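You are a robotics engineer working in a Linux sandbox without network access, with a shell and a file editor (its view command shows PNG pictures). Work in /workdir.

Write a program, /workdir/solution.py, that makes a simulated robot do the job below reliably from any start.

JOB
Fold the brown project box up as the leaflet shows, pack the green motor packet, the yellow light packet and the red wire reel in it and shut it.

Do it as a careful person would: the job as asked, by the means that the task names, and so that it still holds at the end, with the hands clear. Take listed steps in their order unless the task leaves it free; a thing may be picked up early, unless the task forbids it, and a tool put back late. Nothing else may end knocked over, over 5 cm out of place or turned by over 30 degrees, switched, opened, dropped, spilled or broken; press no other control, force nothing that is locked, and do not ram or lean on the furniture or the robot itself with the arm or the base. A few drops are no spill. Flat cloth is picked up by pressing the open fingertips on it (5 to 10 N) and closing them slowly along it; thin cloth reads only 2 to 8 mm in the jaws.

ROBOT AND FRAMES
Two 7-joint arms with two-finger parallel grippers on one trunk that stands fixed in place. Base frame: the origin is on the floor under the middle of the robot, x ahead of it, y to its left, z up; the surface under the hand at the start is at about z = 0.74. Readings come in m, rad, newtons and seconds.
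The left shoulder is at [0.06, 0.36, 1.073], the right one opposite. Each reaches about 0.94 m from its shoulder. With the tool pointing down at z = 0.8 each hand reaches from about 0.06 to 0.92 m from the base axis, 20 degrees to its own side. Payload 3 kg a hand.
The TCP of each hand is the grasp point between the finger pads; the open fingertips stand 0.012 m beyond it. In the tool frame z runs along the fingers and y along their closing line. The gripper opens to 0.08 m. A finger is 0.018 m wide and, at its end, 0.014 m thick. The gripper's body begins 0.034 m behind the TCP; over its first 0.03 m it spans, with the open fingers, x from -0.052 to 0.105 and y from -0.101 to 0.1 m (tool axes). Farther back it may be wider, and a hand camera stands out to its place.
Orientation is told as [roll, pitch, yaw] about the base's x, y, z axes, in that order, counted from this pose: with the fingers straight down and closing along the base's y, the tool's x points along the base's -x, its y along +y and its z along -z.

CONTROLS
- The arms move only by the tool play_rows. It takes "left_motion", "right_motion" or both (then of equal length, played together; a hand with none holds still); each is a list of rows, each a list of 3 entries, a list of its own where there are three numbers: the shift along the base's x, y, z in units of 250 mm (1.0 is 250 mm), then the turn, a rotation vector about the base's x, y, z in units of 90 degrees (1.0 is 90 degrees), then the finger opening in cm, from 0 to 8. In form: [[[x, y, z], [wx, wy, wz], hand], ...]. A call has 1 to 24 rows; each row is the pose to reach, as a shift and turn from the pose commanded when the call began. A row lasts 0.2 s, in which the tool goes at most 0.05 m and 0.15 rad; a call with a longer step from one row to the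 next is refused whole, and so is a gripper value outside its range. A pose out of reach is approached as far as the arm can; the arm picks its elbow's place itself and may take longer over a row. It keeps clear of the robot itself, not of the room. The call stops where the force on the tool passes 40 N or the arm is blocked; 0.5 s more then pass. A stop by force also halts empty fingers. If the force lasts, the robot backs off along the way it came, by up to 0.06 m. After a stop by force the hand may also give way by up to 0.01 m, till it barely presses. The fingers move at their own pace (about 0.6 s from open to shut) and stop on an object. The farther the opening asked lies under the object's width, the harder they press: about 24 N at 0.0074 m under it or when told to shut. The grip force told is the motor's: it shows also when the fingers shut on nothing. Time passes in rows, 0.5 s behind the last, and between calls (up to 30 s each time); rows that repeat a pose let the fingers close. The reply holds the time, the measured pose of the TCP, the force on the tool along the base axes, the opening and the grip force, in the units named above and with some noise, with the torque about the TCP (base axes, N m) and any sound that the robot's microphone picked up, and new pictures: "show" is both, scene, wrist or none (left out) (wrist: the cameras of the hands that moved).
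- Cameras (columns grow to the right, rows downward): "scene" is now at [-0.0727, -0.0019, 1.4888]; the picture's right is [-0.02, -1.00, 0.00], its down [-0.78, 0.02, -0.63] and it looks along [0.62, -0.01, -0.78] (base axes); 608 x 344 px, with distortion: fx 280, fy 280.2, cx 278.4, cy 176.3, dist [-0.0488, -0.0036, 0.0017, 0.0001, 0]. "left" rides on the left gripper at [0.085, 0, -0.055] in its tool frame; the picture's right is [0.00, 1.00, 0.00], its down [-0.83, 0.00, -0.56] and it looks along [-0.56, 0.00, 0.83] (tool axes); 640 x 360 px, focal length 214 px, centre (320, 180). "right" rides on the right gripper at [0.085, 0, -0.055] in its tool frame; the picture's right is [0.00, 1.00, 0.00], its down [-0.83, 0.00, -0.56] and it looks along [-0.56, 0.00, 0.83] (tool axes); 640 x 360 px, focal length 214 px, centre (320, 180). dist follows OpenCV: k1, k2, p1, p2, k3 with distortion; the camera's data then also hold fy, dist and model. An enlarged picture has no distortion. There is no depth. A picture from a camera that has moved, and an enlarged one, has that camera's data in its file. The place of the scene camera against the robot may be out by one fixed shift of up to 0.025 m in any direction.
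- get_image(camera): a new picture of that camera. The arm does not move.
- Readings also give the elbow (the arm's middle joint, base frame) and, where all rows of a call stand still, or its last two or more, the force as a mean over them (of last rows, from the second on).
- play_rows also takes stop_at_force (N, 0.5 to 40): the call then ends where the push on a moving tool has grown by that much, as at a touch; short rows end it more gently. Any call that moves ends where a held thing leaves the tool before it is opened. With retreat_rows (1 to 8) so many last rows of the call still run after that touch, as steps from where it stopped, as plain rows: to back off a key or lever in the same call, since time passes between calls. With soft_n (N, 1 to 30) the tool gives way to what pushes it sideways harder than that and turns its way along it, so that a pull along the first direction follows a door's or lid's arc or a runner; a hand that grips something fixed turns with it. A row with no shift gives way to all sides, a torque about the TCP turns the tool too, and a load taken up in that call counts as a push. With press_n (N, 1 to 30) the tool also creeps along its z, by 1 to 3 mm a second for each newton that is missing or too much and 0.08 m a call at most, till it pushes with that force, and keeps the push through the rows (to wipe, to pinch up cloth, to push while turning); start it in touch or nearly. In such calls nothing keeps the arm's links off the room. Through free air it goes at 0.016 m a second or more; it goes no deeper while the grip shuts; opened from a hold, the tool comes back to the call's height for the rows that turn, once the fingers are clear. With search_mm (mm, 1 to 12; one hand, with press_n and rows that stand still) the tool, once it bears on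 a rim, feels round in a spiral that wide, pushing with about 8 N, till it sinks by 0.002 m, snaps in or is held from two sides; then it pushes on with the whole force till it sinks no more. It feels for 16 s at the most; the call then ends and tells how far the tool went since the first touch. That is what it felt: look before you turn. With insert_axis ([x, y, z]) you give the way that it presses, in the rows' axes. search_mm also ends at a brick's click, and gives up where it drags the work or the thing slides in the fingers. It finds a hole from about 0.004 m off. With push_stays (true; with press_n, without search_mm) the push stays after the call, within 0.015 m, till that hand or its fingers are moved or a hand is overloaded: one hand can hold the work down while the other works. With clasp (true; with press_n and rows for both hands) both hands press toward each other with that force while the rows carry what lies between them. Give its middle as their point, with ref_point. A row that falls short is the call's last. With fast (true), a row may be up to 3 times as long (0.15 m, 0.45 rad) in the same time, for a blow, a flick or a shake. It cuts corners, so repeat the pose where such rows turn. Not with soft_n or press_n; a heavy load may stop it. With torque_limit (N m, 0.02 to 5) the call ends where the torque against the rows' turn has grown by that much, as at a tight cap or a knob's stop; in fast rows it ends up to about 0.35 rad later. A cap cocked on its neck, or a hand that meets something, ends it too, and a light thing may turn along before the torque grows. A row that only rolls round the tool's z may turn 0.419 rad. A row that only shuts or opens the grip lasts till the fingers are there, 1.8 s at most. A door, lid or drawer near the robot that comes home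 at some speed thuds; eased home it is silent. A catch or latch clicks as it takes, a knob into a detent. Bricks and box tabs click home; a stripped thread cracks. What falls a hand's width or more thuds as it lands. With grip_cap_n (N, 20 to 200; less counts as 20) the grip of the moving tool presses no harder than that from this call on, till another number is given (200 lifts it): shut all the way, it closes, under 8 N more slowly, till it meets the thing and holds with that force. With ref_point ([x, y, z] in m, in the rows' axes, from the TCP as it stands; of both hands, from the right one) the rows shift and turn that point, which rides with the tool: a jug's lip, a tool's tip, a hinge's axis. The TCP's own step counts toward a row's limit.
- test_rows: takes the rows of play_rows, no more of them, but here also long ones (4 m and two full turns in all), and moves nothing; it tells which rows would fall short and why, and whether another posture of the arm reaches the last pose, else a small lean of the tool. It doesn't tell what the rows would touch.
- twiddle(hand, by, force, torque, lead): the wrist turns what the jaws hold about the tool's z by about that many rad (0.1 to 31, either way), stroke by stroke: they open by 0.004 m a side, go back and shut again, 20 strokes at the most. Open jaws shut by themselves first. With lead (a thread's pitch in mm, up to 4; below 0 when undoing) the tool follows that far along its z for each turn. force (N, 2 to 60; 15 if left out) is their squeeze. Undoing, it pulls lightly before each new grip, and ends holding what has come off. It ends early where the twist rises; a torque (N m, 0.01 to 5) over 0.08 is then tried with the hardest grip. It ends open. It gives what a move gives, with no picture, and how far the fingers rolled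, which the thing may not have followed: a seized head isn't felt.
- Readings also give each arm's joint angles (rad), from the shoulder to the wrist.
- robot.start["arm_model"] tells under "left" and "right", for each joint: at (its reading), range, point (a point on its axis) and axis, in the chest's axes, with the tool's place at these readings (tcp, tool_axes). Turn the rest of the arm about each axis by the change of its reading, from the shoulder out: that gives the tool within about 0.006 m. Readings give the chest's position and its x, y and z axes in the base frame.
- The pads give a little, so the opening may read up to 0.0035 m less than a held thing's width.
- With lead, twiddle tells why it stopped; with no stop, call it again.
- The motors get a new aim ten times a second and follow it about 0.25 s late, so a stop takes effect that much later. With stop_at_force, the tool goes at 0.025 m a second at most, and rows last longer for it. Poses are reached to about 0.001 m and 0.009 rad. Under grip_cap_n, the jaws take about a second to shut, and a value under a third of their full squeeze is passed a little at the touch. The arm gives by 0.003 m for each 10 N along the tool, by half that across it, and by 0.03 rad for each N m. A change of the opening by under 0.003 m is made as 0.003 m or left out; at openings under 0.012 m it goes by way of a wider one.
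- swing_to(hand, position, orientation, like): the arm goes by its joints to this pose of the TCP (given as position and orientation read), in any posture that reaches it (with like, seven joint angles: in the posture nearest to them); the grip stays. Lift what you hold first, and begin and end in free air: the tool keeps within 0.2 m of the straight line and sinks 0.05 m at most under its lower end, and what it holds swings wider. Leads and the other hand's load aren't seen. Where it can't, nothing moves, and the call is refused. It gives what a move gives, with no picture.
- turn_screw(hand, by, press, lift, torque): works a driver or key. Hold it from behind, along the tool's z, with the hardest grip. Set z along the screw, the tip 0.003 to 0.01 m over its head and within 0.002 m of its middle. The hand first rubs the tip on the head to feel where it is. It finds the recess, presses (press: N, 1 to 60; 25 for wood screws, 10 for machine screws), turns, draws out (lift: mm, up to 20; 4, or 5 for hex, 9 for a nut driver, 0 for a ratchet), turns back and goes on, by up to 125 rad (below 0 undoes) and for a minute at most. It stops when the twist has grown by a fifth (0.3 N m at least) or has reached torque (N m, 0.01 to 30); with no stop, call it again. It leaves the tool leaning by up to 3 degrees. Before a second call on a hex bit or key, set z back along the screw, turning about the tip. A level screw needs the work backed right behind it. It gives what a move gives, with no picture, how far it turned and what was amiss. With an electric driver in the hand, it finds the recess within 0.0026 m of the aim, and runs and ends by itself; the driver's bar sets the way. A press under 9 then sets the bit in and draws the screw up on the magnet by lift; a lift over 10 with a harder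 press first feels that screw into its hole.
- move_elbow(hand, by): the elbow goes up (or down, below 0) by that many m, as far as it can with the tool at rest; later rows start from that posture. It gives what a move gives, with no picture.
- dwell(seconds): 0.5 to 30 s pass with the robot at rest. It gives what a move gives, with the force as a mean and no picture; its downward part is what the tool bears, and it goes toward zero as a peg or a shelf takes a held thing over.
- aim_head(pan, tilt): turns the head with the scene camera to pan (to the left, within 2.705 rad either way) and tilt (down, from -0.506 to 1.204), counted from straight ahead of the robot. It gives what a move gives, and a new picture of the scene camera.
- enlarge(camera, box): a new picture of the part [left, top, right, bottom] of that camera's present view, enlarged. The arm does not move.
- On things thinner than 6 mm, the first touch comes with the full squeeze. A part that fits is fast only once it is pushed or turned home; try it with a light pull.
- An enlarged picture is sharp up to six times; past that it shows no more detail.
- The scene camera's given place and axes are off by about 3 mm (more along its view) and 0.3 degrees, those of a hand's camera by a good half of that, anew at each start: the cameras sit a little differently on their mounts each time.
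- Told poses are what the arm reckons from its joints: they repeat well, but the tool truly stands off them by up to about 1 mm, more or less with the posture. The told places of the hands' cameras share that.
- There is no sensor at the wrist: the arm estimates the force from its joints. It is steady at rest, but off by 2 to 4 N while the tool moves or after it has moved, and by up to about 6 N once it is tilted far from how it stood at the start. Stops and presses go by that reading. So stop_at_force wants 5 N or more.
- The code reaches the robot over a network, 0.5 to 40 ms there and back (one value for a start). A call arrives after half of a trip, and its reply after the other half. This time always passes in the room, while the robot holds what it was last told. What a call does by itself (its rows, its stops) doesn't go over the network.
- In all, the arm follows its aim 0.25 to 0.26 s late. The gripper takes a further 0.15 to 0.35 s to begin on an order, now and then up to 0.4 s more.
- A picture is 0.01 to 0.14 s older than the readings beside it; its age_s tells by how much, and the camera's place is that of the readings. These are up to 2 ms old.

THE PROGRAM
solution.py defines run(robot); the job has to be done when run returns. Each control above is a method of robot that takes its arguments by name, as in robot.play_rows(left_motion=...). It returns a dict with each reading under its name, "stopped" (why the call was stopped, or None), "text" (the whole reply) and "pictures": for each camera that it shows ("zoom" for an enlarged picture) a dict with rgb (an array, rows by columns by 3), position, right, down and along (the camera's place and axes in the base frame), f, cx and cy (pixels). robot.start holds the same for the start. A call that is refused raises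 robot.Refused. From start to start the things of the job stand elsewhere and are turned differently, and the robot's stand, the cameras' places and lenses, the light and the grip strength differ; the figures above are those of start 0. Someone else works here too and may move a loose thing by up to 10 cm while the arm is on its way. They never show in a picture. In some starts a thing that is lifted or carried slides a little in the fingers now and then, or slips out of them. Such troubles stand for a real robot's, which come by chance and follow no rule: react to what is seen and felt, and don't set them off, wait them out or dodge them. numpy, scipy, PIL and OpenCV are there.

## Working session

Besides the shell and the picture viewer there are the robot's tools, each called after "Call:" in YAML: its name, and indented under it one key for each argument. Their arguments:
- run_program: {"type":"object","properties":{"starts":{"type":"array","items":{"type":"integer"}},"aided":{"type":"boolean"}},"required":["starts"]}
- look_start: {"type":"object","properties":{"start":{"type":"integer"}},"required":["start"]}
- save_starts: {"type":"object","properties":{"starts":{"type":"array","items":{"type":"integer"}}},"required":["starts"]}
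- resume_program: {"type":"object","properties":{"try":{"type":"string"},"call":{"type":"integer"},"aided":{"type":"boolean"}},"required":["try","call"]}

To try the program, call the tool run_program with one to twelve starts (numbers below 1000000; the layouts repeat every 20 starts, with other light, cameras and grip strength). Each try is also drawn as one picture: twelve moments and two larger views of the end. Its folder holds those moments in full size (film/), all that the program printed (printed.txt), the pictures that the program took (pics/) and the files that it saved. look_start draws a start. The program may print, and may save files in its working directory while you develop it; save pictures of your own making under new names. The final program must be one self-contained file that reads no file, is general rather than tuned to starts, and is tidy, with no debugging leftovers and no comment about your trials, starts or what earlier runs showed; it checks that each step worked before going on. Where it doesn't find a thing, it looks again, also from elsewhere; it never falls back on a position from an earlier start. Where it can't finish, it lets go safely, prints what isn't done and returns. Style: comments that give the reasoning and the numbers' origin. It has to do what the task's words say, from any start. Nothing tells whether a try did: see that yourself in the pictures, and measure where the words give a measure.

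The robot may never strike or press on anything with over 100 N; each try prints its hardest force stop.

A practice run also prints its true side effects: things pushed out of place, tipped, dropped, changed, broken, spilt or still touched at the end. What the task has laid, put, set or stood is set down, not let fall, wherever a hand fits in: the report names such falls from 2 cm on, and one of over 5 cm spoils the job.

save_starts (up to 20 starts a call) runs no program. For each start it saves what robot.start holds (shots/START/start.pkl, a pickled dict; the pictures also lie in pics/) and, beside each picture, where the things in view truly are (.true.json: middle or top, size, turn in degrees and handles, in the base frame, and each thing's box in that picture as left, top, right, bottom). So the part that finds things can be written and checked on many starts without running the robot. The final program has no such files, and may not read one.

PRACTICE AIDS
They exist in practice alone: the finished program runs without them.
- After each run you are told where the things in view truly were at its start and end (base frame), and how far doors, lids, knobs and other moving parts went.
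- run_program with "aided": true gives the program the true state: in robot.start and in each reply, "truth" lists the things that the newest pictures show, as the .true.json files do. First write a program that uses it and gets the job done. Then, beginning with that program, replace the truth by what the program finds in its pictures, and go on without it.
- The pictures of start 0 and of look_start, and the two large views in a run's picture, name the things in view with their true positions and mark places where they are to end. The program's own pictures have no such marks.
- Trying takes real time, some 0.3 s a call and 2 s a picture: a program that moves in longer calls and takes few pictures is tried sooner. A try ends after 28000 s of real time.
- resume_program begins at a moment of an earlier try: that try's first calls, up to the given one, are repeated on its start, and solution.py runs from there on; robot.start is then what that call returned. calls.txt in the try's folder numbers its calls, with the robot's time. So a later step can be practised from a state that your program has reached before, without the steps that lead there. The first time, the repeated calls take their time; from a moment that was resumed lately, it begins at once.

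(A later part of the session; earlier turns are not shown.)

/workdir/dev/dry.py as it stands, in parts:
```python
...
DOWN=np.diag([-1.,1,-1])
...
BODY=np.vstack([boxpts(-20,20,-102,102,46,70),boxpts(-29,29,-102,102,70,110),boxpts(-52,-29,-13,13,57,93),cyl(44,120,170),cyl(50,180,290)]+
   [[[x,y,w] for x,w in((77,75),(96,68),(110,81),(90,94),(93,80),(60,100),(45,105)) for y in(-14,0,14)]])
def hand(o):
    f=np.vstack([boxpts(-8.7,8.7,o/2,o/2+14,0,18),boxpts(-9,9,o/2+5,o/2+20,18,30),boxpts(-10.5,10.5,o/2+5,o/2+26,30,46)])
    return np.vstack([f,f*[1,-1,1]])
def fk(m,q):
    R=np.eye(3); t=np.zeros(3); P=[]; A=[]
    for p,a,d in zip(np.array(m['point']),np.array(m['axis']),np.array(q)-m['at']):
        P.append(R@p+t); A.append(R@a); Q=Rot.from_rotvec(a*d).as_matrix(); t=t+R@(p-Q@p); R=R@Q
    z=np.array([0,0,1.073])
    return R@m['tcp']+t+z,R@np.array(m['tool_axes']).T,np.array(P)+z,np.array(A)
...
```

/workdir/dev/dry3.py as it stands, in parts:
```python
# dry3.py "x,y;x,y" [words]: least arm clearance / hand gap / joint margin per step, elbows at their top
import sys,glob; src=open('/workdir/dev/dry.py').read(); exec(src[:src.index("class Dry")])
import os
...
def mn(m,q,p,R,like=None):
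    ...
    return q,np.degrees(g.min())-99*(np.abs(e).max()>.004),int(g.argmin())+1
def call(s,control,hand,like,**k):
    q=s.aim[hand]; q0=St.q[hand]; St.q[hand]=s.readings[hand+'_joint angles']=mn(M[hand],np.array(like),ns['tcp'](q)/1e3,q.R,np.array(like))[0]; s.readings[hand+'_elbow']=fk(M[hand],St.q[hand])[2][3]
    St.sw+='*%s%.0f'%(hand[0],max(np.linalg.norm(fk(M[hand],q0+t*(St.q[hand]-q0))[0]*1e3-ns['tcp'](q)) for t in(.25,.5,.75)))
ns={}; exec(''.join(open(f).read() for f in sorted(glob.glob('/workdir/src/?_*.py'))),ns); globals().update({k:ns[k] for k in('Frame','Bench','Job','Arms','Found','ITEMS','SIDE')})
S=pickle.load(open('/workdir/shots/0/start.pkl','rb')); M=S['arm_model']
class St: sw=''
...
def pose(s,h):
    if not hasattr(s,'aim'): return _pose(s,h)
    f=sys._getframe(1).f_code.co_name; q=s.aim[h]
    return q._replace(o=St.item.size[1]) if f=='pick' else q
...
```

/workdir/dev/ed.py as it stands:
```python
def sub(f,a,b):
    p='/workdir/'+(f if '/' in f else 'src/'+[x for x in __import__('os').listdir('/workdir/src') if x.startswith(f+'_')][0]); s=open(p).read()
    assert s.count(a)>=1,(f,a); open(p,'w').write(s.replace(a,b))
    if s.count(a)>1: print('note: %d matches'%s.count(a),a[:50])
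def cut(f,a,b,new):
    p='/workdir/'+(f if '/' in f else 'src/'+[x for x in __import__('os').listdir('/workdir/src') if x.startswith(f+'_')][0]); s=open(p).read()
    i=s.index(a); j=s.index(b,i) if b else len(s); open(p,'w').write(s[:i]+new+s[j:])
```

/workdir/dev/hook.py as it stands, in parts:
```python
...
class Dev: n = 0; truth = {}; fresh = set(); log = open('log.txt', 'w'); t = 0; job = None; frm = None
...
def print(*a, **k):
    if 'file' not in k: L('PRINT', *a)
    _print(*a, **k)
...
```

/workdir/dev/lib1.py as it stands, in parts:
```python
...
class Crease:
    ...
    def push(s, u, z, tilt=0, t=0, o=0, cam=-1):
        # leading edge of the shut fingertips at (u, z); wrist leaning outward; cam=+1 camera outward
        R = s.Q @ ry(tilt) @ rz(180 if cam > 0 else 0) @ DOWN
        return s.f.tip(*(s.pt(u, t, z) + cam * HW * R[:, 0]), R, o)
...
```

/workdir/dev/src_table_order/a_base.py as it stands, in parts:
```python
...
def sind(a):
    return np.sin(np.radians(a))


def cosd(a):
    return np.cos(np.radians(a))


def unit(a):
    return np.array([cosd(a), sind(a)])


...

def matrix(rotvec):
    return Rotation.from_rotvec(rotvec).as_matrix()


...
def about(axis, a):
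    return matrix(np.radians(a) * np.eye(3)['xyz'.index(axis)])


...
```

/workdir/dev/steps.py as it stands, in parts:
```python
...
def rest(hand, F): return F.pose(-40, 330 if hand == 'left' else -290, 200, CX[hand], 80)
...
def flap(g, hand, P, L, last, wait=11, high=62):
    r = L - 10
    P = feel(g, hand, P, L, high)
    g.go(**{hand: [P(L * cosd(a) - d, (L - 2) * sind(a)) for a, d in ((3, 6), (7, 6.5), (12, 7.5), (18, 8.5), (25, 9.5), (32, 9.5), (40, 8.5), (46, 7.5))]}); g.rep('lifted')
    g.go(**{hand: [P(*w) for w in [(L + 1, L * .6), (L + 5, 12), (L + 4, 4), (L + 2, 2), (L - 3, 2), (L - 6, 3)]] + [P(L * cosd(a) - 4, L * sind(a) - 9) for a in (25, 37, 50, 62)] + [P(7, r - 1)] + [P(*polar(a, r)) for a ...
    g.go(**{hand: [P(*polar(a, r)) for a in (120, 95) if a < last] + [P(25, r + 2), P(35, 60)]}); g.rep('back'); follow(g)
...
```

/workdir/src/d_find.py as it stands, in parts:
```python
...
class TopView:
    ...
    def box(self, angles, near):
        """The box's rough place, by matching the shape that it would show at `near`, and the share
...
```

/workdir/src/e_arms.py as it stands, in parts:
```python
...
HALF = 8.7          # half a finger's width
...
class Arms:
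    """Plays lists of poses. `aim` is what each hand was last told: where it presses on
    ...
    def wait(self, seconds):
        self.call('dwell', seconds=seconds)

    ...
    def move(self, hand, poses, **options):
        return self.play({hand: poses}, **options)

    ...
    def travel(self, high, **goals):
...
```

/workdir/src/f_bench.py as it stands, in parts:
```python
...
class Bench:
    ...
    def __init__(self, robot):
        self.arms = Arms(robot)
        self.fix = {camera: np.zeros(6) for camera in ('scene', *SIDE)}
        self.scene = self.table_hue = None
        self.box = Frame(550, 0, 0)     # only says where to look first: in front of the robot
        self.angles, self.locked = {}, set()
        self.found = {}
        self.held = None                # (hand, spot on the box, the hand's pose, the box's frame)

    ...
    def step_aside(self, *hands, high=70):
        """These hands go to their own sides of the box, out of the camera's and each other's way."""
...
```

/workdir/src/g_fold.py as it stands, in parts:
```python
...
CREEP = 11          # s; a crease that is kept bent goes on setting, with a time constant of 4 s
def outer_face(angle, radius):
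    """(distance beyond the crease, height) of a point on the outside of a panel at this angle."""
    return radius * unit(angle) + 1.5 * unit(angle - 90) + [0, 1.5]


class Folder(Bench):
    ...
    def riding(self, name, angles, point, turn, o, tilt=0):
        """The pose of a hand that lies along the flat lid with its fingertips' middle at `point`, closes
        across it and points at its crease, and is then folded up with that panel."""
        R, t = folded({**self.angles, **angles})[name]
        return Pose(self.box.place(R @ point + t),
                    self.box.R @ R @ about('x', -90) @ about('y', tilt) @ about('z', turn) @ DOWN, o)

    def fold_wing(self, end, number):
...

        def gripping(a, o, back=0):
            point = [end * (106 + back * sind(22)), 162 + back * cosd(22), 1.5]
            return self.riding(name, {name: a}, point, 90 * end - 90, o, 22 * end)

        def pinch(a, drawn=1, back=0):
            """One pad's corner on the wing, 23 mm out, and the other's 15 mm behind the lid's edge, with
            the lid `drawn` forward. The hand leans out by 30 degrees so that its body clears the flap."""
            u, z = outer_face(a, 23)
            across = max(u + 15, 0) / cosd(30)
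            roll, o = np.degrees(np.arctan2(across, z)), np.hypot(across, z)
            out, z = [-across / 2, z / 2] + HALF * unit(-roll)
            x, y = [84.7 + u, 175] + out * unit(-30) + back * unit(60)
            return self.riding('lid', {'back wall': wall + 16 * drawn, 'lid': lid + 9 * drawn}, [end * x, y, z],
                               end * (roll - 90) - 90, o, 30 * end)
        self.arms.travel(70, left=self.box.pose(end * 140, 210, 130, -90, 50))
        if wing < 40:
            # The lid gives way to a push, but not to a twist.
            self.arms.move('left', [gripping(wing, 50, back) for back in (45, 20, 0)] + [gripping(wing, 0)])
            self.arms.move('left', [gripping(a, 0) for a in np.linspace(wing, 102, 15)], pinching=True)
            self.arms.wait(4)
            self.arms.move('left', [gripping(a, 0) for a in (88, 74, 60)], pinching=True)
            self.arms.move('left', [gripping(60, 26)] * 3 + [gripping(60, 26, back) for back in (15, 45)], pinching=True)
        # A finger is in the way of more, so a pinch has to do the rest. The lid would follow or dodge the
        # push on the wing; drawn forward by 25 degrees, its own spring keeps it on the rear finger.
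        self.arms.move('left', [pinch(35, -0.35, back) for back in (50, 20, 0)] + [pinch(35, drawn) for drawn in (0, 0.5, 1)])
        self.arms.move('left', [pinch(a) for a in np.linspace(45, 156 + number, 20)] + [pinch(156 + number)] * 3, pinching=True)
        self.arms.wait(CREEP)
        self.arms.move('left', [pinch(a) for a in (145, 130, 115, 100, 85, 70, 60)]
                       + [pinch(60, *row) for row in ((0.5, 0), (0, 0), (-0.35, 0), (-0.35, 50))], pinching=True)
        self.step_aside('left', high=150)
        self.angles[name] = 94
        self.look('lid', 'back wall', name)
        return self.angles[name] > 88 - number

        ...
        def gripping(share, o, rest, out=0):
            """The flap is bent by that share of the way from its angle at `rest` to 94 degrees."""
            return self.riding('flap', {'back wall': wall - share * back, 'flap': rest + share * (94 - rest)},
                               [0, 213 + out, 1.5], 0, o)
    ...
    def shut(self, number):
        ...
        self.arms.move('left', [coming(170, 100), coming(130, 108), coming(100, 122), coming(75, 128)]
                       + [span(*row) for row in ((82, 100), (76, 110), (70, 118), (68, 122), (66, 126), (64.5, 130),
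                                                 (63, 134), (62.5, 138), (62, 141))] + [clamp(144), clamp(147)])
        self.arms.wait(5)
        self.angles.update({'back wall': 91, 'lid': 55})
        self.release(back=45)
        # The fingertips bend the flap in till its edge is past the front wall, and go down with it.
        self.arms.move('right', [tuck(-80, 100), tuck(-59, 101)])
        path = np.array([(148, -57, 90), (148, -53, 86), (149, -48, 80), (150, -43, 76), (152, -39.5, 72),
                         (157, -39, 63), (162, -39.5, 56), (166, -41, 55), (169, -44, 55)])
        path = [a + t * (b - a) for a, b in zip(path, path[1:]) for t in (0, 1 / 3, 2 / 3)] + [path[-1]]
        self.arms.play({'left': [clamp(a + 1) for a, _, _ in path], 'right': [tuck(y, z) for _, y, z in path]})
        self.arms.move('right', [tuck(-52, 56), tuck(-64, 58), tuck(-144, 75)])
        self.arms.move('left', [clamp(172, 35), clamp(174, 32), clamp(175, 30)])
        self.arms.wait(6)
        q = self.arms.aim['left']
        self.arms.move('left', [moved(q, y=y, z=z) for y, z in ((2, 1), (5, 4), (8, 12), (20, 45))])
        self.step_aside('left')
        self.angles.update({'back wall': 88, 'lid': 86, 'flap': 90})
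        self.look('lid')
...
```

```bash
cd /workdir && cat > /tmp/e.py <<'EOF'
exec(open('/workdir/dev/ed.py').read())
sub('g','across = max(u + 15, 0) / cosd(30)','across = max(u + 15, 4) / cosd(30)')
sub('g',"        self.arms.travel(70, left=self.box.pose(end * 140, 210, 130, -90, 50))\n","""        # From here the wrist can lean back and return without passing through its straight posture.
        beside = pinch(50, 0.8, 75)
        self.arms.travel(190, left=beside)
""")
sub('g',"(-0.35, 0), (-0.35, 50))], pinching=True)\n        self.step_aside('left', high=150)","(-0.35, 0), (-0.35, 50))] + [beside], pinching=True)\n        self.step_aside('left', high=190)")
sub('g',"            self.arms.move('left', [gripping(wing, 50, back) for back in (45, 20, 0)]","            self.arms.move('left', [gripping(wing, 50, back) for back in (70, 20, 0)]")
EOF
python3 /tmp/e.py && EXT=1 python3 dev/dry3.py "447,-140;500,-40;470,-30;560,-40;436,-64;580,-100" "raise the back,wing,flap"; JV=5 python3 dev/dry3.py "470,-30" "raise the back,wing" | tail -84 | head -82 | awk 'NR%2'
```

```text
447,-140  | rbw g32@6 E84,360,164 | fnw L-99l3@1.16 E84,0,164 | ffw E228,0,164 | ff*l1*l2*l10*l4 E183,0,164
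500,-40  | rbw g32@6 E84,360,164 | fnw*l319*l122*l12*l7 L-99l5@8.10 E130,0,164 | ffw E228,0,164 | ff*l1*l2*l11*l5 E130,0,164
470,-30  | rbw g32@6 E84,360,164 | fnw*l124*l2*l8*l3 L-99l6@8.10 E160,0,164 | ffw*l0*l0*l0*l0 E228,0,164 | ff*l1*l2*l11*l5 E160,0,164
560,-40  | rbw g32@6 E84,360,164 | fnw*l319*l122*l12*l7 L-99l3@1.10 E84,0,164 | ffw E228,0,164 | ff*l1*l3*l7*l3 E84,0,164
436,-64  | rbw g32@6 E84,360,164 | fnw*l124*l2*l8*l3 L-99l6@8.10 E194,0,164 | ffw*l0*l0*l0*l0 E228,0,164 | ff*l1*l2*l11*l5 L14l4@5.18 E194,0,164
580,-100  | rbw g32@6 E84,360,164 | fnw*l319*l122*l12*l7 L-99l5@8.10 E84,0,164 | ffw*l1*l2*l12*l6 L-99l4@1.11 E228,0,164 | ff*l1*l3*l3*l1 E84,0,164
1 5 [-107   15  143  162 -112   15   35] [-129.  116.  169.] [ 0.52 -0.25 -0.81] 12
1 15 [ -59   13   91  153 -164    6   17] [-123.  134.  125.] [ 0.37 -0.42 -0.83] 0
2 0 [ -30   19   61  149 -161   11   10] [-106.  115.   88.] [ 0.37 -0.42 -0.83] 3
2 10 [-20  12  55 153 -39  14 -35] [-91.  97.  97.] [ 0.11 -0.1  -0.99] 21
3 0 [-24  16  60 149 -23  23 -30] [-83.  96.  98.] [-0.03 -0.09 -1.  ] 25
4 0 [-12  10  45 155 -54   8 -32] [-95.  98.  96.] [ 0.19 -0.13 -0.97] 19
5 0 [ -5  -7  55 162  35   6 -95] [-105.  111.  139.] [ 0.2  -0.19 -0.96] 12
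5 10 [ -63  -13  106  158  160   29 -171] [-89. 141.  96.] [ 0.5  -0.51 -0.7 ] 4
5 16 [ -73  -27  131  131  159  -16 -168] [-89.  83. 123.] [ 0.5  -0.03 -0.87] 5
6 5 [ -74  -29  131  129  164  -16 -150] [-86.  76. 119.] [ 0.5  -0.03 -0.87] 0
6 15 [ -78  -30  134  127  164  -16 -115] [-76.  73. 112.] [ 0.5  -0.03 -0.87] 0
6 22 [ -80  -29  135  127  160  -15 -119] [-69.  78. 112.] [ 0.5  -0.03 -0.87] 4
7 5 [ -77  -28  136  129  153  -16 -126] [-84.  74. 116.] [ 0.5  -0.03 -0.87] 11
7 15 [ -53  -25  102  159  155   33 -140] [-88. 135.  96.] [ 0.5  -0.51 -0.7 ] 9
7 22 [ -43  -11  109  142  137  -21 -135] [-126.   97.  184.] [ 0.5  -0.11 -0.86] 12
8 5 [ -51   11   88  138  149  -33 -197] [-67. 229. 190.] [ 0.23 -0.05 -0.97] 0
8 12 [ -30   32   51  135  130  -33 -209] [-20. 334. 100.] [ 0. -0. -1.] -99
9 5 [ -38   32   54  134  124  -33 -209] [105. 414. 217.] [ 0. -0. -1.] -99
10 0 [-84  35  86 123 -41  61 -66] [130. 430. 240.] [ 0. -0. -1.] 51
10 7 [-83  27  81 153 -53  34 -44] [-20. 334. 100.] [ 0. -0. -1.] 21
0 5 [-72  31  89 135 -31  58 -60] [ 29. 255. 190.] [-0.17 -0.04 -0.98] 39
0 12 [-22  57  64  85 -26  87 -75] [126.  97. 184.] [-0.5  -0.11 -0.86] 42
1 5 [-25  53  58  90 -15  80 -39] [129. 116. 169.] [-0.52 -0.25 -0.81] 46
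1 15 [-26  43  49 107   0  57  12] [123. 134. 125.] [-0.37 -0.42 -0.83] 56
2 0 [-24  46  47 109  -1  51  13] [106. 115.  88.] [-0.37 -0.42 -0.83] 53
2 10 [-21  39  51 117 -32  44 -26] [91. 97. 97.] [-0.11 -0.1  -0.99] 57
3 0 [-22  36  51 123 -43  36 -37] [83. 96. 98.] [ 0.03 -0.09 -1.  ] 51
4 0 [-20  41  50 114 -26  48 -20] [95. 98. 96.] [-0.19 -0.13 -0.97] 58
5 0 [-28  39  56 114 -22  51 -30] [105. 111. 139.] [-0.2  -0.19 -0.96] 60
5 10 [-43  67  66 108 -21  63 -88] [ 89. 141.  96.] [-0.5  -0.51 -0.7 ] 32
5 16 [-18  55  57  93 -26  80 -63] [ 89.  83. 123.] [-0.5  -0.03 -0.87] 44
6 5 [-19  59  61  93 -30  81 -83] [ 86.  76. 119.] [-0.5  -0.03 -0.87] 40
6 15 [ -23   64   67   94  -37   82 -114] [ 76.  73. 112.] [-0.5  -0.03 -0.87] 35
6 22 [ -24   62   66   97  -35   81 -107] [ 69.  78. 112.] [-0.5  -0.03 -0.87] 37
7 5 [-20  61  63  93 -33  81 -94] [ 84.  74. 116.] [-0.5  -0.03 -0.87] 38
7 15 [ -44   69   68  108  -24   64 -100] [ 88. 135.  96.] [-0.5  -0.51 -0.7 ] 30
7 22 [-21  56  62  86 -25  87 -76] [126.  97. 184.] [-0.5  -0.11 -0.86] 43
8 5 [-60  29  80 129 -24  60 -67] [ 45. 229. 190.] [-0.23 -0.05 -0.97] 45
8 12 [-78  13  79 156 -32  25 -59] [-20. 334. 100.] [ 0. -0. -1.] 18
9 5 [-84  20  83 131 -26  50 -74] [105. 414. 217.] [ 0. -0. -1.] 43
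10 0 [-84  35  86 123 -41  61 -66] [130. 430. 240.] [ 0. -0. -1.] 51
```

```bash
cd /workdir && cat > /tmp/e.py <<'EOF'
exec(open('/workdir/dev/ed.py').read())
cut('g','        def gripping(a, o, back=0):\n            point','        if wing < 40:','''        def gripping(a, o, back=0):
            """The grip sets the lid a little steeper: leaning back with it, the wrist would come straight."""
            return self.riding(name, {name: a, 'back wall': wall - 12, 'lid': lid + 22},
                               [end * (106 + back * sind(22)), 162 + back * cosd(22), 1.5], 90 * end - 90, o, 22 * end)

        def pinch(a, drawn=1, back=0):
            """One pad's corner on the wing, 23 mm out, and the other's 15 mm behind the lid's edge, with
            the lid `drawn` forward. The hand leans out by 30 degrees so that its body clears the flap."""
            u, z = outer_face(a, 23)
            across = max(u + 15, 4) / cosd(30)
            roll, o = np.degrees(np.arctan2(across, z)), np.hypot(across, z)
            out, z = [-across / 2, z / 2] + HALF * unit(-roll)
            x, y = [84.7 + u, 175] + out * unit(-30) + back * unit(60)
            q, full = (self.riding('lid', {'back wall': wall + 16 * share, 'lid': lid + 9 * share}, [end * x, y, z],
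                                   end * (roll - 90) - 90, o, 30 * end) for share in (drawn, 1))
            return q._replace(R=full.R)
        beside = self.box.pose(end * 140, 200, 125, -90, 50)
        self.arms.travel(70, left=beside)
''')
sub('g',"for back in (70, 20, 0)]","for back in (45, 20, 0)]")
sub('g',"pinch(35, -0.35, back) for back in (50, 20, 0)","pinch(35, -0.5, back) for back in (45, 20, 0)")
sub('g',"(-0.35, 0), (-0.35, 50))] + [beside], pinching=True)\n        self.step_aside('left', high=190)","(-0.5, 0), (-0.5, 45))] + [beside], pinching=True)\n        self.step_aside('left')")
EOF
python3 /tmp/e.py && EXT=1 python3 dev/dry3.py "447,-140;500,-40;470,-30;560,-40;436,-64;580,-100" "raise the back,wing,flap"; JV=5 python3 dev/dry3.py "470,-30" "raise the back,near wing" | tail -36
```

```text
447,-140  | rbw g32@6 E84,360,164 | fnw L6l7@6.14 E84,0,164 | ffw E217,0,164 | ff*l1*l2*l9*l4 E183,0,164
500,-40  | rbw g32@6 E84,360,164 | fnw L11l7@6.14 E84,0,164 | ffw E217,0,164 | ff*l1*l3*l7*l3 E130,0,164
470,-30  | rbw g32@6 E84,360,164 | fnw*l180*l180*l249*l2 L-99l1@9.4 E160,0,164 | ffw E217,0,164 | ff*l1*l2*l11*l5 E160,0,164
560,-40  | rbw g32@6 E84,360,164 | fnw E84,0,164 | ffw E217,0,164 | ff*l2*l2*l1*l1 E84,0,164
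436,-64  | rbw g32@6 E84,360,164 | fnw*l2*l2*l8*l20 L2l4@7.18 E194,0,164 | ffw E217,0,164 | ff*l1*l2*l11*l5 L14l4@5.18 E194,0,164
580,-100  | rbw g32@6 E84,360,164 | fnw E84,0,164 | ffw*l1*l2*l12*l7 L-86l4@5.11 E217,0,164 | ff*l1*l3*l3*l1 E84,0,164
1 5 [-79  25 106 164 -75  29 -34] [-132.  164.  125.] [ 0.23 -0.05 -0.97] 10
1 10 [ -71   17   99  161 -101   15  -40] [-125.  135.  125.] [ 0.36 -0.2  -0.91] 13
1 15 [ -42   29   70  153 -122   23  -39] [-106.  110.   85.] [ 0.37 -0.27 -0.89] 21
2 0 [ -42   29   70  153 -122   23  -39] [-106.  110.   85.] [ 0.37 -0.27 -0.89] 21
2 5 [-38  28  73 151 -90  32 -28] [-102.   98.   89.] [ 0.3  -0.06 -0.95] 23
2 10 [-34  33  73 145 -66  43 -14] [-91.  91.  91.] [ 0.11  0.07 -0.99] 29
2 14 [-33  36  70 140 -51  47  -1] [-80.  91.  91.] [-0.08  0.08 -0.99] 34
3 0 [-33  35  71 141 -54  47  -4] [-83.  90.  91.] [-0.03  0.09 -1.  ] 33
3 5 [-35  31  73 147 -73  39 -20] [-95.  93.  91.] [ 0.19  0.04 -0.98] 27
4 0 [-35  31  73 147 -73  39 -20] [-95.  93.  91.] [ 0.19  0.04 -0.98] 27
4 4 [-48  28  89 150 -63  42 -26] [-104.   91.  135.] [ 0.19  0.04 -0.98] 24
5 0 [-53  25  92 153 -67  37 -17] [-105.  103.  133.] [ 0.23  0.01 -0.97] 21
5 5 [-76  19 106 162 -98  28  42] [-111.  160.  123.] [ 0.46 -0.04 -0.89] 12
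5 10 [-42  14  81 153 -96  29  55] [-89. 106. 117.] [ 0.5  -0.03 -0.87] 21
5 11 [-37  16  80 151 -93  32  53] [-89.  83. 123.] [ 0.5  -0.03 -0.87] 23
6 0 [-36  17  79 151 -93  33  58] [-89.  81. 122.] [ 0.5  -0.03 -0.87] 23
6 5 [-33  19  76 150 -94  35  76] [-86.  76. 119.] [ 0.5  -0.03 -0.87] 24
6 10 [-32  22  74 149 -96  37  97] [-82.  73. 114.] [ 0.5  -0.03 -0.87] 22
6 15 [-31  23  73 148 -97  38 111] [-76.  73. 112.] [ 0.5  -0.03 -0.87] 8
6 20 [-32  23  73 148 -97  37 103] [-69.  78. 112.] [ 0.5  -0.03 -0.87] 16
6 22 [-32  23  73 148 -97  37 103] [-69.  78. 112.] [ 0.5  -0.03 -0.87] 16
7 0 [-31  23  73 148 -97  38 108] [-72.  75. 112.] [ 0.5  -0.03 -0.87] 11
7 5 [-32  21  75 149 -95  36  89] [-84.  74. 116.] [ 0.5  -0.03 -0.87] 25
7 10 [-39  15  78 153 -97  31  69] [-88. 101. 115.] [ 0.5  -0.03 -0.87] 21
7 15 [ -50  -23   80  158 -103  -12   77] [-115.  171.  122.] [ 0.42 -0.05 -0.91] 16
7 20 [-109  -15  139  137 -162  -33  106] [-140.  200.  125.] [-0. -0. -1.] 0
8 0 [-109  -15  139  137 -162  -33  106] [-140.  200.  125.] [-0. -0. -1.] 0
8 5 [-149  -22  156  128 -164  -33   86] [-40. 312. 104.] [-0. -0. -1.] 0
8 7 [-155  -24  159  125 -164  -33   82] [-20. 334. 100.] [-0. -0. -1.] -99
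9 0 [-155  -24  159  125 -164  -33   82] [-20. 334. 100.] [-0. -0. -1.] -99
9 5 [-164  -25  160  120 -164  -33   71] [105. 414. 217.] [-0. -0. -1.] -99
9 7 [-164  -25  161  119 -164  -33   69] [130. 430. 240.] [-0. -0. -1.] -99
10 0 [-84  35  86 123 -41  61 -66] [130. 430. 240.] [-0. -0. -1.] 51
10 5 [-87  29  85 150 -50  40 -49] [  5. 350. 123.] [-0. -0. -1.] 24
10 7 [-83  27  81 153 -53  34 -44] [-20. 334. 100.] [-0. -0. -1.] 21
470,-30  | rbw g32@6 | fnw*l180*l180*l249*l2 L-99l1@9.4
```

```bash
cd /workdir && cat > dev/q8.py <<'EOF'
# clearance of the hand from lid+flap in the wing pinch (lid frame)
import sys,glob; src=open('/workdir/dev/dry.py').read(); exec(src[:src.index("def fk")].replace('d=7','d=2'))
ns={}; exec(''.join(open(f).read() for f in sorted(glob.glob('/workdir/src/?_*.py'))),ns); globals().update(ns)
import cv2
out=np.float32([(84.7,99.6),(84.7,202.7),(79,202.7),(67,237.3),(-67,237.3),(-84,99.6)])
g=np.array([(x,y,z) for x in np.arange(30,85,1.) for y in np.arange(190,238,1.) for z in(0,3) if cv2.pointPolygonTest(out,(float(x),float(y)),False)>=0]); T=cKDTree(g)
for tilt,Y,least in((30,175,4),(33,177,4),(33,177,0),(30,177,0)):
  for flip in(0,180):
    r=[]
    for a in(35,57,75,90,110,130,145,156,160):
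        u,z=outer_face(a,23); across=max(u+15,least)/cosd(tilt); roll,o=np.degrees(np.arctan2(across,z)),np.hypot(across,z)
        o_,z=[-across/2,z/2]+HALF*unit(-roll); x,y=[84.7+u,Y]+o_*unit(-tilt)
        R=about('x',-90)@about('y',tilt)@about('z',roll+flip)@DOWN; F=lambda P:np.array([x,y,z])+np.c_[P[:,:2],-P[:,2]]@R.T
        h=hand(o); r.append('%d:%.0f/%.0f'%(a,T.query(F(BODY))[0].min(),T.query(F(h[h[:,2]>25]))[0].min()))
    print(tilt,Y,least,'camera out' if flip==0 else 'camera in ',*r)
EOF
python3 dev/q8.py
```

```text
30 175 4 camera out 35:11/4 57:8/5 75:8/5 90:10/5 110:10/5 130:8/5 145:4/4 156:2/4 160:1/4
30 175 4 camera in  35:11/4 57:8/5 75:8/5 90:10/5 110:10/5 130:6/5 145:3/4 156:2/4 160:1/4
33 177 4 camera out 35:16/5 57:13/6 75:11/7 90:12/6 110:13/6 130:10/5 145:6/4 156:4/4 160:3/4
33 177 4 camera in  35:16/5 57:13/6 75:11/7 90:12/6 110:13/6 130:9/5 145:6/4 156:4/4 160:3/4
33 177 0 camera out 35:16/5 57:13/6 75:11/7 90:12/6 110:13/6 130:13/5 145:9/5 156:7/5 160:6/5
33 177 0 camera in  35:16/5 57:13/6 75:11/7 90:12/6 110:13/6 130:9/5 145:7/5 156:5/5 160:5/5
30 177 0 camera out 35:13/4 57:10/5 75:9/5 90:10/5 110:11/5 130:10/5 145:7/5 156:5/5 160:5/5
30 177 0 camera in  35:13/4 57:10/5 75:9/5 90:10/5 110:11/5 130:7/5 145:5/5 156:4/5 160:3/5
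```

```bash
cd /workdir && cat > /tmp/e.py <<'EOF'
exec(open('/workdir/dev/ed.py').read())
sub('g','leans out by 30 degrees','leans out by 33 degrees')
sub('g','max(u + 15, 4) / cosd(30)','max(u + 15, 0) / cosd(33)')
sub('g','[84.7 + u, 175] + out * unit(-30) + back * unit(60)','[84.7 + u, 177] + out * unit(-33) + back * unit(57)')
sub('g','end * (roll - 90) - 90, o, 30 * end)','end * roll - 180, o, 33 * end)')
sub('g',"        self.arms.travel(70, left=beside)\n","""        self.arms.travel(70, left=beside)
        if end < 0:
            self.arms.call('move_elbow', hand='left', by=1.25 - self.arms.readings['left_elbow'][2])
""")
sub('dev/dry3.py',"def call(s,control,hand,like,**k):\n","""def call(s,control,hand,like=None,by=0,**k):
    if control=='move_elbow':
        q=St.q[hand]; m=M[hand]; goal=fk(m,q)[2][3][2]+by; a=s.aim[hand]
        for _ in range(200):
            p1,R1,P,A=fk(m,q); e=goal-P[3][2]
            if abs(e)<.002: break
            n=np.linalg.svd(np.vstack([np.cross(A,p1-P).T,A.T]))[2][-1]; d=fk(m,q+1e-3*n)[2][3][2]-P[3][2]
            q=mn(m,q+.02*n*np.sign(d*e),ns['tcp'](a)/1e3,a.R)[0]
        St.q[hand]=s.readings[hand+'_joint angles']=q; s.readings[hand+'_elbow']=fk(m,q)[2][3]; return
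""")
EOF
python3 /tmp/e.py && EXT=1 python3 dev/dry3.py "447,-140;500,-40;470,-30;560,-40;436,-64;580,-100" "raise the back,wing,flap"; JV=5 python3 dev/dry3.py "470,-30" "raise the back,near wing" | tail -36
```

```text
447,-140  | rbw g32@6 E84,360,164 | fnw*l1*l1*l1*l0 E183,0,164 | ffw E229,0,164 | ff*l1*l2*l11*l5 E183,0,164
500,-40  | rbw g32@6 E84,360,164 | fnw*l1*l1*l1*l0 L12l4@5.17 E130,0,164 | ffw E229,0,164 | ff*l1*l2*l10*l4 E130,0,164
470,-30  | rbw g32@6 E84,360,164 | fnw*l1*l1*l1*l0 L7l4@5.17 E160,0,164 | ffw E229,0,164 | ff*l1*l2*l11*l5 E160,0,164
560,-40  | rbw g32@6 E84,360,164 | fnw*l1*l1*l0*l0 E84,0,164 | ffw E229,0,164 | ff*l1*l3*l5*l2 E84,0,164
436,-64  | rbw g32@6 E84,360,164 | fnw*l1*l1*l1*l0 L7l4@5.17 E194,0,164 | ffw E229,0,164 | ff*l1*l2*l11*l5 L14l4@5.18 E194,0,164
580,-100  | rbw g32@6 E84,360,164 | fnw E84,0,164 | ffw*l1*l2*l12*l7 L-86l4@5.7 E229,0,164 | ff*l1*l3*l3*l1 E84,0,164
2 10 [-42  61  82 143 -84  68  -7] [-91.  91.  91.] [ 0.11  0.07 -0.99] 31
2 14 [-41  64  81 137 -72  70  10] [-80.  91.  91.] [-0.08  0.08 -0.99] 35
3 0 [-41  63  81 138 -75  70   6] [-83.  90.  91.] [-0.03  0.09 -1.  ] 36
3 5 [-44  61  83 146 -90  66 -16] [-95.  93.  91.] [ 0.19  0.04 -0.98] 28
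4 0 [-44  61  83 146 -90  66 -16] [-95.  93.  91.] [ 0.19  0.04 -0.98] 28
4 4 [-48  59  91 148 -83  69 -17] [-104.   91.  135.] [ 0.19  0.04 -0.98] 26
5 0 [-48  59  91 148 -83  70 -24] [-104.   96.  134.] [ 0.2   0.06 -0.98] 26
5 5 [-49  56  93 152 -88  73 -56] [-107.  118.  131.] [ 0.31  0.13 -0.94] 22
5 10 [-54  54  94 158 -97  72 -87] [-110.  141.  127.] [ 0.44  0.11 -0.89] 16
5 15 [ -64   51   96  165 -108   65 -120] [-113.  163.  124.] [ 0.53  0.02 -0.85] 9
5 20 [ -53   49   87  159 -113   61 -131] [-89. 129. 109.] [ 0.54 -0.03 -0.84] 15
5 22 [ -44   49   88  153 -107   64 -130] [-89.  83. 127.] [ 0.54 -0.03 -0.84] 21
6 0 [ -44   50   88  153 -107   65 -125] [-89.  81. 125.] [ 0.54 -0.03 -0.84] 21
6 5 [ -42   52   87  152 -108   67 -108] [-86.  76. 121.] [ 0.54 -0.03 -0.84] 22
6 10 [ -41   55   85  151 -110   69  -88] [-82.  73. 116.] [ 0.54 -0.03 -0.84] 23
6 15 [ -41   60   85  151 -112   72  -62] [-77.  71. 113.] [ 0.54 -0.03 -0.84] 23
6 20 [ -42   60   85  150 -113   72  -61] [-72.  75. 112.] [ 0.54 -0.03 -0.84] 24
6 22 [ -42   60   85  150 -113   72  -61] [-72.  75. 112.] [ 0.54 -0.03 -0.84] 24
7 0 [ -41   60   85  151 -113   72  -61] [-74.  73. 112.] [ 0.54 -0.03 -0.84] 23
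7 5 [ -41   55   86  151 -110   69  -90] [-82.  73. 117.] [ 0.54 -0.03 -0.84] 23
7 10 [ -43   51   87  152 -108   66 -116] [-87.  78. 123.] [ 0.54 -0.03 -0.84] 22
7 15 [ -67   50   95  167 -113   61 -120] [-112.  167.  123.] [ 0.54 -0.03 -0.84] 7
7 20 [-62  53  97 164 -99  71 -89] [-119.  175.  123.] [ 0.46  0.13 -0.88] 10
7 25 [-62  56  97 160 -87  74 -60] [-126.  183.  124.] [ 0.29  0.2  -0.94] 14
7 30 [-66  59  96 159 -79  72 -32] [-133.  192.  124.] [ 0.11  0.15 -0.98] 15
7 35 [-75  63  95 162 -76  66  -5] [-140.  200.  125.] [ 0. -0. -1.] 12
8 0 [-75  63  95 162 -76  66  -5] [-140.  200.  125.] [ 0. -0. -1.] 12
8 5 [-87  64  87 153 -80  66 -27] [-40. 312. 104.] [ 0. -0. -1.] 21
8 7 [-88  65  86 150 -80  66 -31] [-20. 334. 100.] [ 0. -0. -1.] 24
9 0 [-88  65  86 150 -80  66 -31] [-20. 334. 100.] [ 0. -0. -1.] 24
9 5 [-85  64  95 126 -66  78 -50] [105. 414. 217.] [ 0. -0. -1.] 35
9 7 [-83  63  95 120 -64  81 -53] [130. 430. 240.] [ 0. -0. -1.] 36
10 0 [-84  35  86 123 -41  61 -66] [130. 430. 240.] [ 0. -0. -1.] 51
10 5 [-87  29  85 150 -50  40 -49] [  5. 350. 123.] [ 0. -0. -1.] 24
10 7 [-83  27  81 153 -53  34 -44] [-20. 334. 100.] [ 0. -0. -1.] 21
470,-30  | rbw g32@6 | fnw*l1*l1*l1*l0 L7l4@5.17
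```

```bash
cd /workdir && cat > /tmp/e.py <<'EOF'
exec(open('/workdir/dev/ed.py').read())
cut('g','            """The grip sets the lid a little','        def pinch(a',"""            point = [end * (106 + back * sind(22)), 162 + back * cosd(22), 1.5]
            return self.riding(name, {name: a}, point, 90 * end - 90, o, 22 * end)

""")
sub('g',"        if end < 0:\n            self.arms.call('move_elbow'","        if end < 0:\n            # Here the hand points along the forearm, where the wrist may flip, unless the elbow is low.\n            self.arms.call('move_elbow'")
EOF
python3 /tmp/e.py && python3 dev/dry3.py "447,-140;500,-40;470,-30;540,-40;436,-64" "raise the back,wing" && dev/build "from=066_start19:fold the near wing" v=1
```

```text
447,-140  | rbw g32@6 | fnw*l1*l1*l0*l0 | ffw
500,-40  | rbw g32@6 | fnw*l1*l1*l1*l0 L12l4@5.18 | ffw
470,-30  | rbw g32@6 | fnw*l1*l1*l1*l0 L7l4@5.18 | ffw
540,-40  | rbw g32@6 | fnw*l1*l1*l1*l0 | ffw
436,-64  | rbw g32@6 | fnw*l1*l1*l1*l0 L7l4@5.18 | ffw
/workdir/runs/066_start19/state_205_fold_the_near_wing.b64
1439 lines
```

Call:
resume_program:
  try: "066_start19"
  call: 205
  aided: true

```text
start 19: the program ran to its end; ended at 605 s after 68 calls; force stops 0; side effects: none; picture: runs/069_start19/film.png
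truly, at the start (base frame, m): brown project box middle [0.478, 0.084, 0.741], turned 110.0 degrees; green motor packet middle [0.38, 0.276, 0.75], turned 41.0 degrees; brown project box inside top [0.476, 0.083, 0.743], turned 110.0 degrees; yellow light packet middle [0.567, 0.345, 0.749], turned -97.0 degrees; red wire reel middle [0.452, -0.148, 0.75], turned 160.0 degrees; brown project box left side middle [0.515, -0.02, 0.741], turned to 0.0 degrees (shut 90.0, open 0.0); brown project box left back ear middle [0.442, -0.046, 0.741], turned to 0.0 degrees (shut 90.0, open 0.0); brown project box left front ear middle [0.59, 0.007, 0.741], turned to -0.0 degrees (shut 90.0, open 0.0); brown project box left lid wing middle [0.366, -0.062, 0.741], turned to 0.0 degrees (shut 90.0, open 0.0); brown project box back wall middle [0.404, 0.058, 0.741], turned to -0.0 degrees (shut 90.0, open 0.0); brown project box front wall middle [0.551, 0.11, 0.741], turned to -0.0 degrees (shut 90.0, open 0.0); brown project box lid middle [0.335, 0.033, 0.741], turned to -0.0 degrees (shut 90.0, open 0.0); brown project box wall top middle [0.575, 0.119, 0.741], turned to -0.0 degrees (shut 90.0, open 0.0); brown project box inner wall middle [0.598, 0.127, 0.741], turned to -0.0 degrees (shut 90.0, open 0.0); brown project box lid flap middle [0.27, 0.01, 0.741], turned to 0.0 degrees (shut 90.0, open 0.0); box leaflet middle [0.781, 0.015, 0.873], turned -104.0 degrees
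truly, at the end (base frame, m): brown project box middle [0.475, -0.184, 0.741], turned -40.0 degrees; green motor packet middle [0.431, 0.346, 0.75], turned -45.0 degrees; brown project box inside top [0.476, -0.183, 0.743], turned -40.0 degrees; yellow light packet middle [0.567, 0.345, 0.749], turned -97.0 degrees; red wire reel middle [0.517, -0.356, 0.75], turned 115.0 degrees; brown project box wall top middle [0.441, -0.225, 0.784], turned to 94.3 degrees (shut 90.0, open 0.0); brown project box front wall middle [0.439, -0.228, 0.763], turned to 89.4 degrees (shut 90.0, open 0.0); brown project box inner wall middle [0.443, -0.222, 0.763], turned to 84.7 degrees (shut 90.0, open 0.0); brown project box right side middle [0.543, -0.24, 0.763], turned to 91.5 degrees (shut 90.0, open 0.0); deck spacer middle [0.486, 0.62, 0.766], turned 90.0 degrees; brass thumb nut middle [0.426, 0.62, 0.754], turned 90.0 degrees; brown project box right back ear middle [0.558, -0.184, 0.762], turned to 89.7 degrees (shut 90.0, open 0.0); brown project box right lid wing middle [0.622, -0.163, 0.821], turned to 0.2 degrees (shut 90.0, open 0.0); deck spacer middle [0.486, 0.67, 0.766], turned 90.0 degrees; brown project box left side middle [0.407, -0.128, 0.763], turned to 91.6 degrees (shut 90.0, open 0.0); brass thumb nut middle [0.426, 0.67, 0.754], turned 90.0 degrees
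truly, parts that move: brown project box left side turns from 90 (shut) to 0 (open) degrees: 0 at the start, 0 to 91.7 on the way, 91.6 at the end; brown project box left back ear turns from 90 (shut) to 0 (open) degrees: 0 at the start, 0 to 90 on the way, 89.8 at the end; brown project box left front ear turns from 90 (shut) to 0 (open) degrees: -0 at the start, -0 to -0 on the way, -0 at the end; brown project box left lid wing turns from 90 (shut) to 0 (open) degrees: 0 at the start, 0 to 102 on the way, 57.6 at the end; brown project box back wall turns from 90 (shut) to 0 (open) degrees: -0 at the start, -0 to 76.3 on the way, 47 at the end; brown project box front wall turns from 90 (shut) to 0 (open) degrees: -0 at the start, -0 to 90.6 on the way, 89.4 at the end; brown project box lid turns from 90 (shut) to 0 (open) degrees: -0 at the start, -0 to 21.5 on the way, 15.7 at the end; brown project box wall top turns from 90 (shut) to 0 (open) degrees: -0 at the start, -0 to 94.3 on the way, 94.3 at the end
Not yet able to fold the near wing.
Not yet able to fold the near wing.
Not yet able to fold the near wing.
Not yet able to fold the near wing.
Not done: fold the near wing; fold the far wing; fold the flap; pack the green motor packet; pack the yellow light packet; pack the red wire reel; shut the box.
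```

```bash
cd /workdir && W=170 dev/lg 069 19 "== fold the near wing" | head -32
```

```text
#205 t400 == fold the near wing l[-63,25,78,152,-50,33,-30] e201,457,1351 r[-63,49,58,151,-45,12,-61] e245,-565,1247
#206 t403     l -141,201,125 o50 F2,0,-1 r 0,-46,51 o80 F1,3,30 IW86 BW47 Li16 nBE90 fBE90 
#208 t409     l -107,114,89 o3 F0,0,0 r 0,-46,51 o80 F1,2,31 IW86 BW46 Li17 nBE90 fBE90 
#209 t412     l -81,95,99 o3 F-3,-2,-2 r 0,-46,51 o80 F0,1,31 IW86 BW46 Li18 nBE90 nW102 fBE90 
#210 t417     l -81,95,99 o3 F-2,-1,-2 r 0,-46,51 o80 F1,2,31 IW86 BW46 Li18 nBE90 nW102 fBE90 
#211 t419     l -96,97,98 o3 F0,-3,-1 r 0,-46,51 o80 F1,2,31 IW86 BW46 Li17 nBE90 nW60 fBE90 
#212 t421     l -104,103,142 o26 F0,-1,-1 r 0,-46,51 o80 F2,3,30 IW86 BW46 Li16 nBE90 nW58 fBE90 
#213 t426     l -90,81,128 o44 F0,-1,0 r 0,-46,51 o80 F1,1,31 IW86 BW67 Li19 nBE90 nW58 fBE90 
#214 t431     l -95,66,113 o14 F-6,-1,0 r -3,-42,50 o79 F7,2,26 IW86 BW76 Li22 nBE90 nW90 fBE90 
#215 t443     l -97,65,113 o14 F-4,-1,0 r -3,-40,50 o79 F4,1,26 IW86 BW76 Li22 nBE90 nW82 fBE90 
#216 t448     l -167,157,125 o50 F0,-2,1 r -2,-39,50 o79 F5,3,27 IW86 BW47 Li16 nBE90 nW58 fBE90 
#217 t451     l -188,175,125 o50 F0,-3,-1 r -3,-39,49 o79 F5,2,27 IW86 BW47 Li16 nBE90 nW58 fBE90 
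#218 t453     l -75,335,100 o80 F-1,-1,-1 r -3,-39,49 o79 F4,2,27 IW86 BW47 Li16 nBE90 nW58 fBE90 
#219 t456     l 64,562,240 o80 F-1,-1,-1 r -3,-39,49 o79 F3,0,27 IW86 BW47 Li16 nBE90 nW58 fBE90 
#224 t463     l -75,335,100 o80 F1,1,-1 r -2,-39,49 o80 F2,3,26 IW86 BW47 Li16 nBE90 nW58 fBE90 
#225 t463 look box 457,-148 y-7.6 e[0.4 0.5] 0.4 TILT1 sh0.74 mis94 Li=10/16 BW=51/47 nW=60/58 | IW86 BW47 Li16 nBE90 nW58 fBE90
#225 t463 PRINT Not yet able to fold the near wing.
#226 t466     l -141,200,125 o50 F0,-1,-1 r -2,-39,49 o80 F2,4,26 IW86 BW47 Li16 nBE90 nW58 fBE90 
#228 t473     l -90,149,93 o44 F-1,-1,2 r -3,-39,49 o80 F3,2,26 IW86 BW47 Li16 nBE90 nW58 fBE90 
#229 t474     l -90,83,127 o44 F0,1,0 r -3,-39,49 o80 F3,1,26 IW86 BW66 Li18 nBE90 nW58 fBE90 
#230 t479     l -95,70,114 o12 F-7,-1,-2 r -7,-33,49 o79 F7,0,25 WT94 IW86 BW74 Li19 nBE90 nW92 fBE90 
#231 t491     l -97,68,114 o12 F-4,-1,-1 r -7,-32,49 o79 F6,0,26 WT94 IW86 BW75 Li19 nBE90 nW81 fBE90 
#232 t496     l -165,164,123 o50 F0,0,0 r -7,-31,49 o79 F4,2,27 WT94 IW86 BW47 Li16 nBE90 nW58 fBE90 
#233 t499     l -186,180,125 o50 F2,-2,-1 r -7,-31,49 o79 F4,3,27 WT94 IW85 BW47 Li16 nBE90 nW58 fBE90 
#234 t501     l -128,321,100 o80 F-1,-2,0 r -7,-31,49 o79 F3,2,27 WT94 IW85 BW47 Li16 nBE90 nW58 fBE90 
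#235 t504     l -45,573,240 o80 F0,-1,0 r -7,-31,49 o80 F3,3,27 WT94 IW85 BW47 Li16 nBE90 nW58 fBE90 
#240 t510     l -128,321,100 o80 F-1,0,0 r -7,-31,49 o80 F2,2,26 WT94 IW85 BW47 Li16 nBE90 nW58 fBE90 
#241 t510 look box 466,-157 y-18.1 e[-0.6  1.7] -0.1 sh0.63 mis5486 Li=6/16 BW=54/47 nW=58/58 | WT94 IW85 BW47 Li16 nBE90 nW58 fBE90
#241 t510 PRINT Not yet able to fold the near wing.
#242 t514     l -141,202,125 o50 F1,1,0 r -7,-31,49 o80 F2,2,25 WT94 IW85 BW47 Li16 nBE90 nW58 fBE90 
#244 t520     l -90,150,95 o44 F0,0,2 r -7,-31,49 o80 F0,2,26 WT94 IW85 BW47 Li16 nBE90 nW58 fBE90 
#245 t522     l -89,84,129 o44 F1,1,0 r -7,-31,49 o80 F0,2,26 WT94 IW85 BW66 Li18 nBE90 nW58 fBE90 
```

```bash
cd /workdir && cat > dev/q8.py <<'EOF'
# clearance of the hand from lid+flap in the wing pinch (lid frame)
import sys,glob; src=open('/workdir/dev/dry.py').read(); exec(src[:src.index("def fk")].replace('d=7','d=2'))
ns={}; exec(''.join(open(f).read() for f in sorted(glob.glob('/workdir/src/?_*.py'))),ns); globals().update(ns)
import cv2
out=np.float32([(84.7,99.6),(84.7,202.7),(79,202.7),(67,237.3),(-67,237.3),(-84,99.6)])
g=np.array([(x,y,z) for x in np.arange(30,85,1.) for y in np.arange(190,238,1.) for z in(0,3) if cv2.pointPolygonTest(out,(float(x),float(y)),False)>=0]); T=cKDTree(g)
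for tilt,Y,k in((33,179,.5),(33,177,.25),(36,177,.25),(36,178,.5),(33,177,0)):
  for flip in(0,180):
    r=[]
    for u,z,v in((30,37,-12),(15,37,-19),(8,37,-21),(2,35,-21),(-4,30,-21),(-9,25,-21),(-14,19,-21),(-18,15,-21),(-21,12,-21)):
        across=(u-v)/cosd(tilt); roll,o=np.degrees(np.arctan2(across,z)),np.hypot(across,z)
        o_,z=[-across/2,z/2]+HALF*unit(-roll); x,y=[84.7+u,Y-k*across*sind(tilt)]+o_*unit(-tilt)
        R=about('x',-90)@about('y',tilt)@about('z',roll+flip)@DOWN; F=lambda P:np.array([x,y,z])+np.c_[P[:,:2],-P[:,2]]@R.T
        h=hand(o); r.append('%d:%.0f/%.0f'%(u,T.query(F(BODY))[0].min(),T.query(F(h[h[:,2]>25]))[0].min()))
    print(tilt,Y,k,'camera out' if flip==0 else 'camera in ',*r)
EOF
python3 dev/q8.py
```

```text
33 179 0.5 camera out 30:13/8 15:8/4 8:7/3 2:7/3 -4:7/3 -9:7/4 -14:7/4 -18:8/4 -21:7/5
33 179 0.5 camera in  30:13/8 15:8/4 8:7/3 2:7/3 -4:7/3 -9:7/4 -14:7/4 -18:7/4 -21:7/5
33 177 0.25 camera out 30:17/10 15:10/4 8:8/4 2:8/4 -4:7/3 -9:7/4 -14:7/4 -18:7/4 -21:7/5
33 177 0.25 camera in  30:17/10 15:10/4 8:8/4 2:8/4 -4:7/3 -9:7/4 -14:7/4 -18:6/4 -21:5/5
36 177 0.25 camera out 30:20/11 15:12/5 8:10/4 2:10/4 -4:10/4 -9:9/4 -14:9/4 -18:9/5 -21:9/5
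36 177 0.25 camera in  30:20/11 15:12/5 8:10/4 2:10/4 -4:10/4 -9:9/4 -14:9/4 -18:8/5 -21:7/5
36 178 0.5 camera out 30:15/9 15:10/4 8:9/3 2:9/4 -4:9/4 -9:9/4 -14:9/4 -18:9/5 -21:9/5
36 178 0.5 camera in  30:15/9 15:10/4 8:9/3 2:9/4 -4:9/4 -9:9/4 -14:9/4 -18:8/5 -21:7/5
33 177 0 camera out 30:22/12 15:14/6 8:10/4 2:9/4 -4:8/4 -9:8/4 -14:7/4 -18:7/4 -21:7/5
33 177 0 camera in  30:22/12 15:14/6 8:10/4 2:9/4 -4:8/4 -9:8/4 -14:7/4 -18:7/4 -21:5/5
```

```bash
cd /workdir && cat > /tmp/e.py <<'EOF'
exec(open('/workdir/dev/ed.py').read())
cut('g','        def pinch(a, drawn','        beside = self.box','''        def pinch(u, z, drawn=1, back=0):
            """The front pad's corner u beyond the crease and z over the lid's back, the rear pad's behind
            the lid, which is `drawn` forward. The hand leans out by 33 degrees, so that it clears the flap."""
            across = np.clip(u + 21, 0, 42)
            roll, o = np.degrees(np.arctan2(across / cosd(33), z)), np.hypot(across / cosd(33), z)
            x, y = [84.7 + u - across / 2, 179] + HALF * cosd(roll) * unit(-33) + back * unit(57)
            q, full = (self.riding('lid', {'back wall': wall + 16 * share, 'lid': lid + 9 * share},
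                                   [end * x, y, z / 2 - HALF * sind(roll)], end * roll - 180, o, 33 * end) for share in (drawn, 1))
            return q._replace(R=full.R)
''')
cut('g','        # A finger is in the way of more',"        self.step_aside('left')\n        self.angles[name] = 94",'''        # A finger is in the way of more, so a pinch has to do the rest. A push on the wing's face would draw
        # the lid off the rear finger: up to upright the pad pushes the wing's edge, 36 mm out.
        self.arms.move('left', [pinch(30, 37, -0.5, back) for back in (45, 20, 0)] + [pinch(30, 37, drawn) for drawn in (0, 0.5, 1)])
        path = [(20, 37), (14, 37), (8, 37), (2, 36), (-4, 31), (-9, 25), (-14, 19), (-18, 15), (-21 - number, 12.2)]
        self.arms.move('left', [pinch(*row) for row in finer(path, 2) + path[-1:] * 3], pinching=True)
        self.arms.wait(CREEP)
        self.arms.move('left', [pinch(*row) for row in (
            (-18, 18), (-12, 27), (-4, 34), (8, 37), (20, 37), (20, 37, 0), (20, 37, -0.5), (20, 37, -0.5, 45))] + [beside], pinching=True)
''')
sub('g',"        path = np.array([(148, -57, 90), (148, -53, 86), (149, -48, 80), (150, -43, 76), (152, -39.5, 72),\n                         (157, -39, 63), (162, -39.5, 56), (166, -41, 55), (169, -44, 55)])\n        path = [a + t * (b - a) for a, b in zip(path, path[1:]) for t in (0, 1 / 3, 2 / 3)] + [path[-1]]\n",
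"        path = finer([(148, -57, 90), (148, -53, 86), (149, -48, 80), (150, -43, 76), (152, -39.5, 72),\n                      (157, -39, 63), (162, -39.5, 56), (166, -41, 55), (169, -44, 55)], 3)\n")
sub('a',"def matrix(rotvec):",'''def finer(path, parts):
    """The path with each leg cut into so many parts."""
    return [row for a, b in zip(path, path[1:]) for row in np.linspace(a, b, parts, endpoint=False)] + [path[-1]]


def matrix(rotvec):''')
EOF
python3 /tmp/e.py && cat > dev/x2.py <<'EOF'

_mv = Arms.move
def mv(self, hand, poses, **k):
    if len(poses) == 20 and k.get('pinching') and not hasattr(Dev, 'once'):
        Dev.once = 1
        for i, q in enumerate(poses[:18]): _mv(self, hand, [q], **k)
        return
    return _mv(self, hand, poses, **k)
Arms.move = mv
_p2 = print
def print(*a, **k):
    _p2(*a, **k)
    if 'file' not in k: raise StopIteration
EOF
python3 dev/dry3.py "447,-140;470,-30;540,-40" "raise the back,wing" && dev/build "from=066_start19:fold the near wing" v=1 extra=x2.py
```

```text
447,-140  | rbw g32@6 | fnw*l1*l0*l0*l0 | ffw
470,-30  | rbw g32@6 | fnw*l1*l1*l1*l0 L8l4@5.15 | ffw
540,-40  | rbw g32@6 | fnw*l1*l1*l0*l0 | ffw
/workdir/runs/066_start19/state_205_fold_the_near_wing.b64
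1455 lines
```

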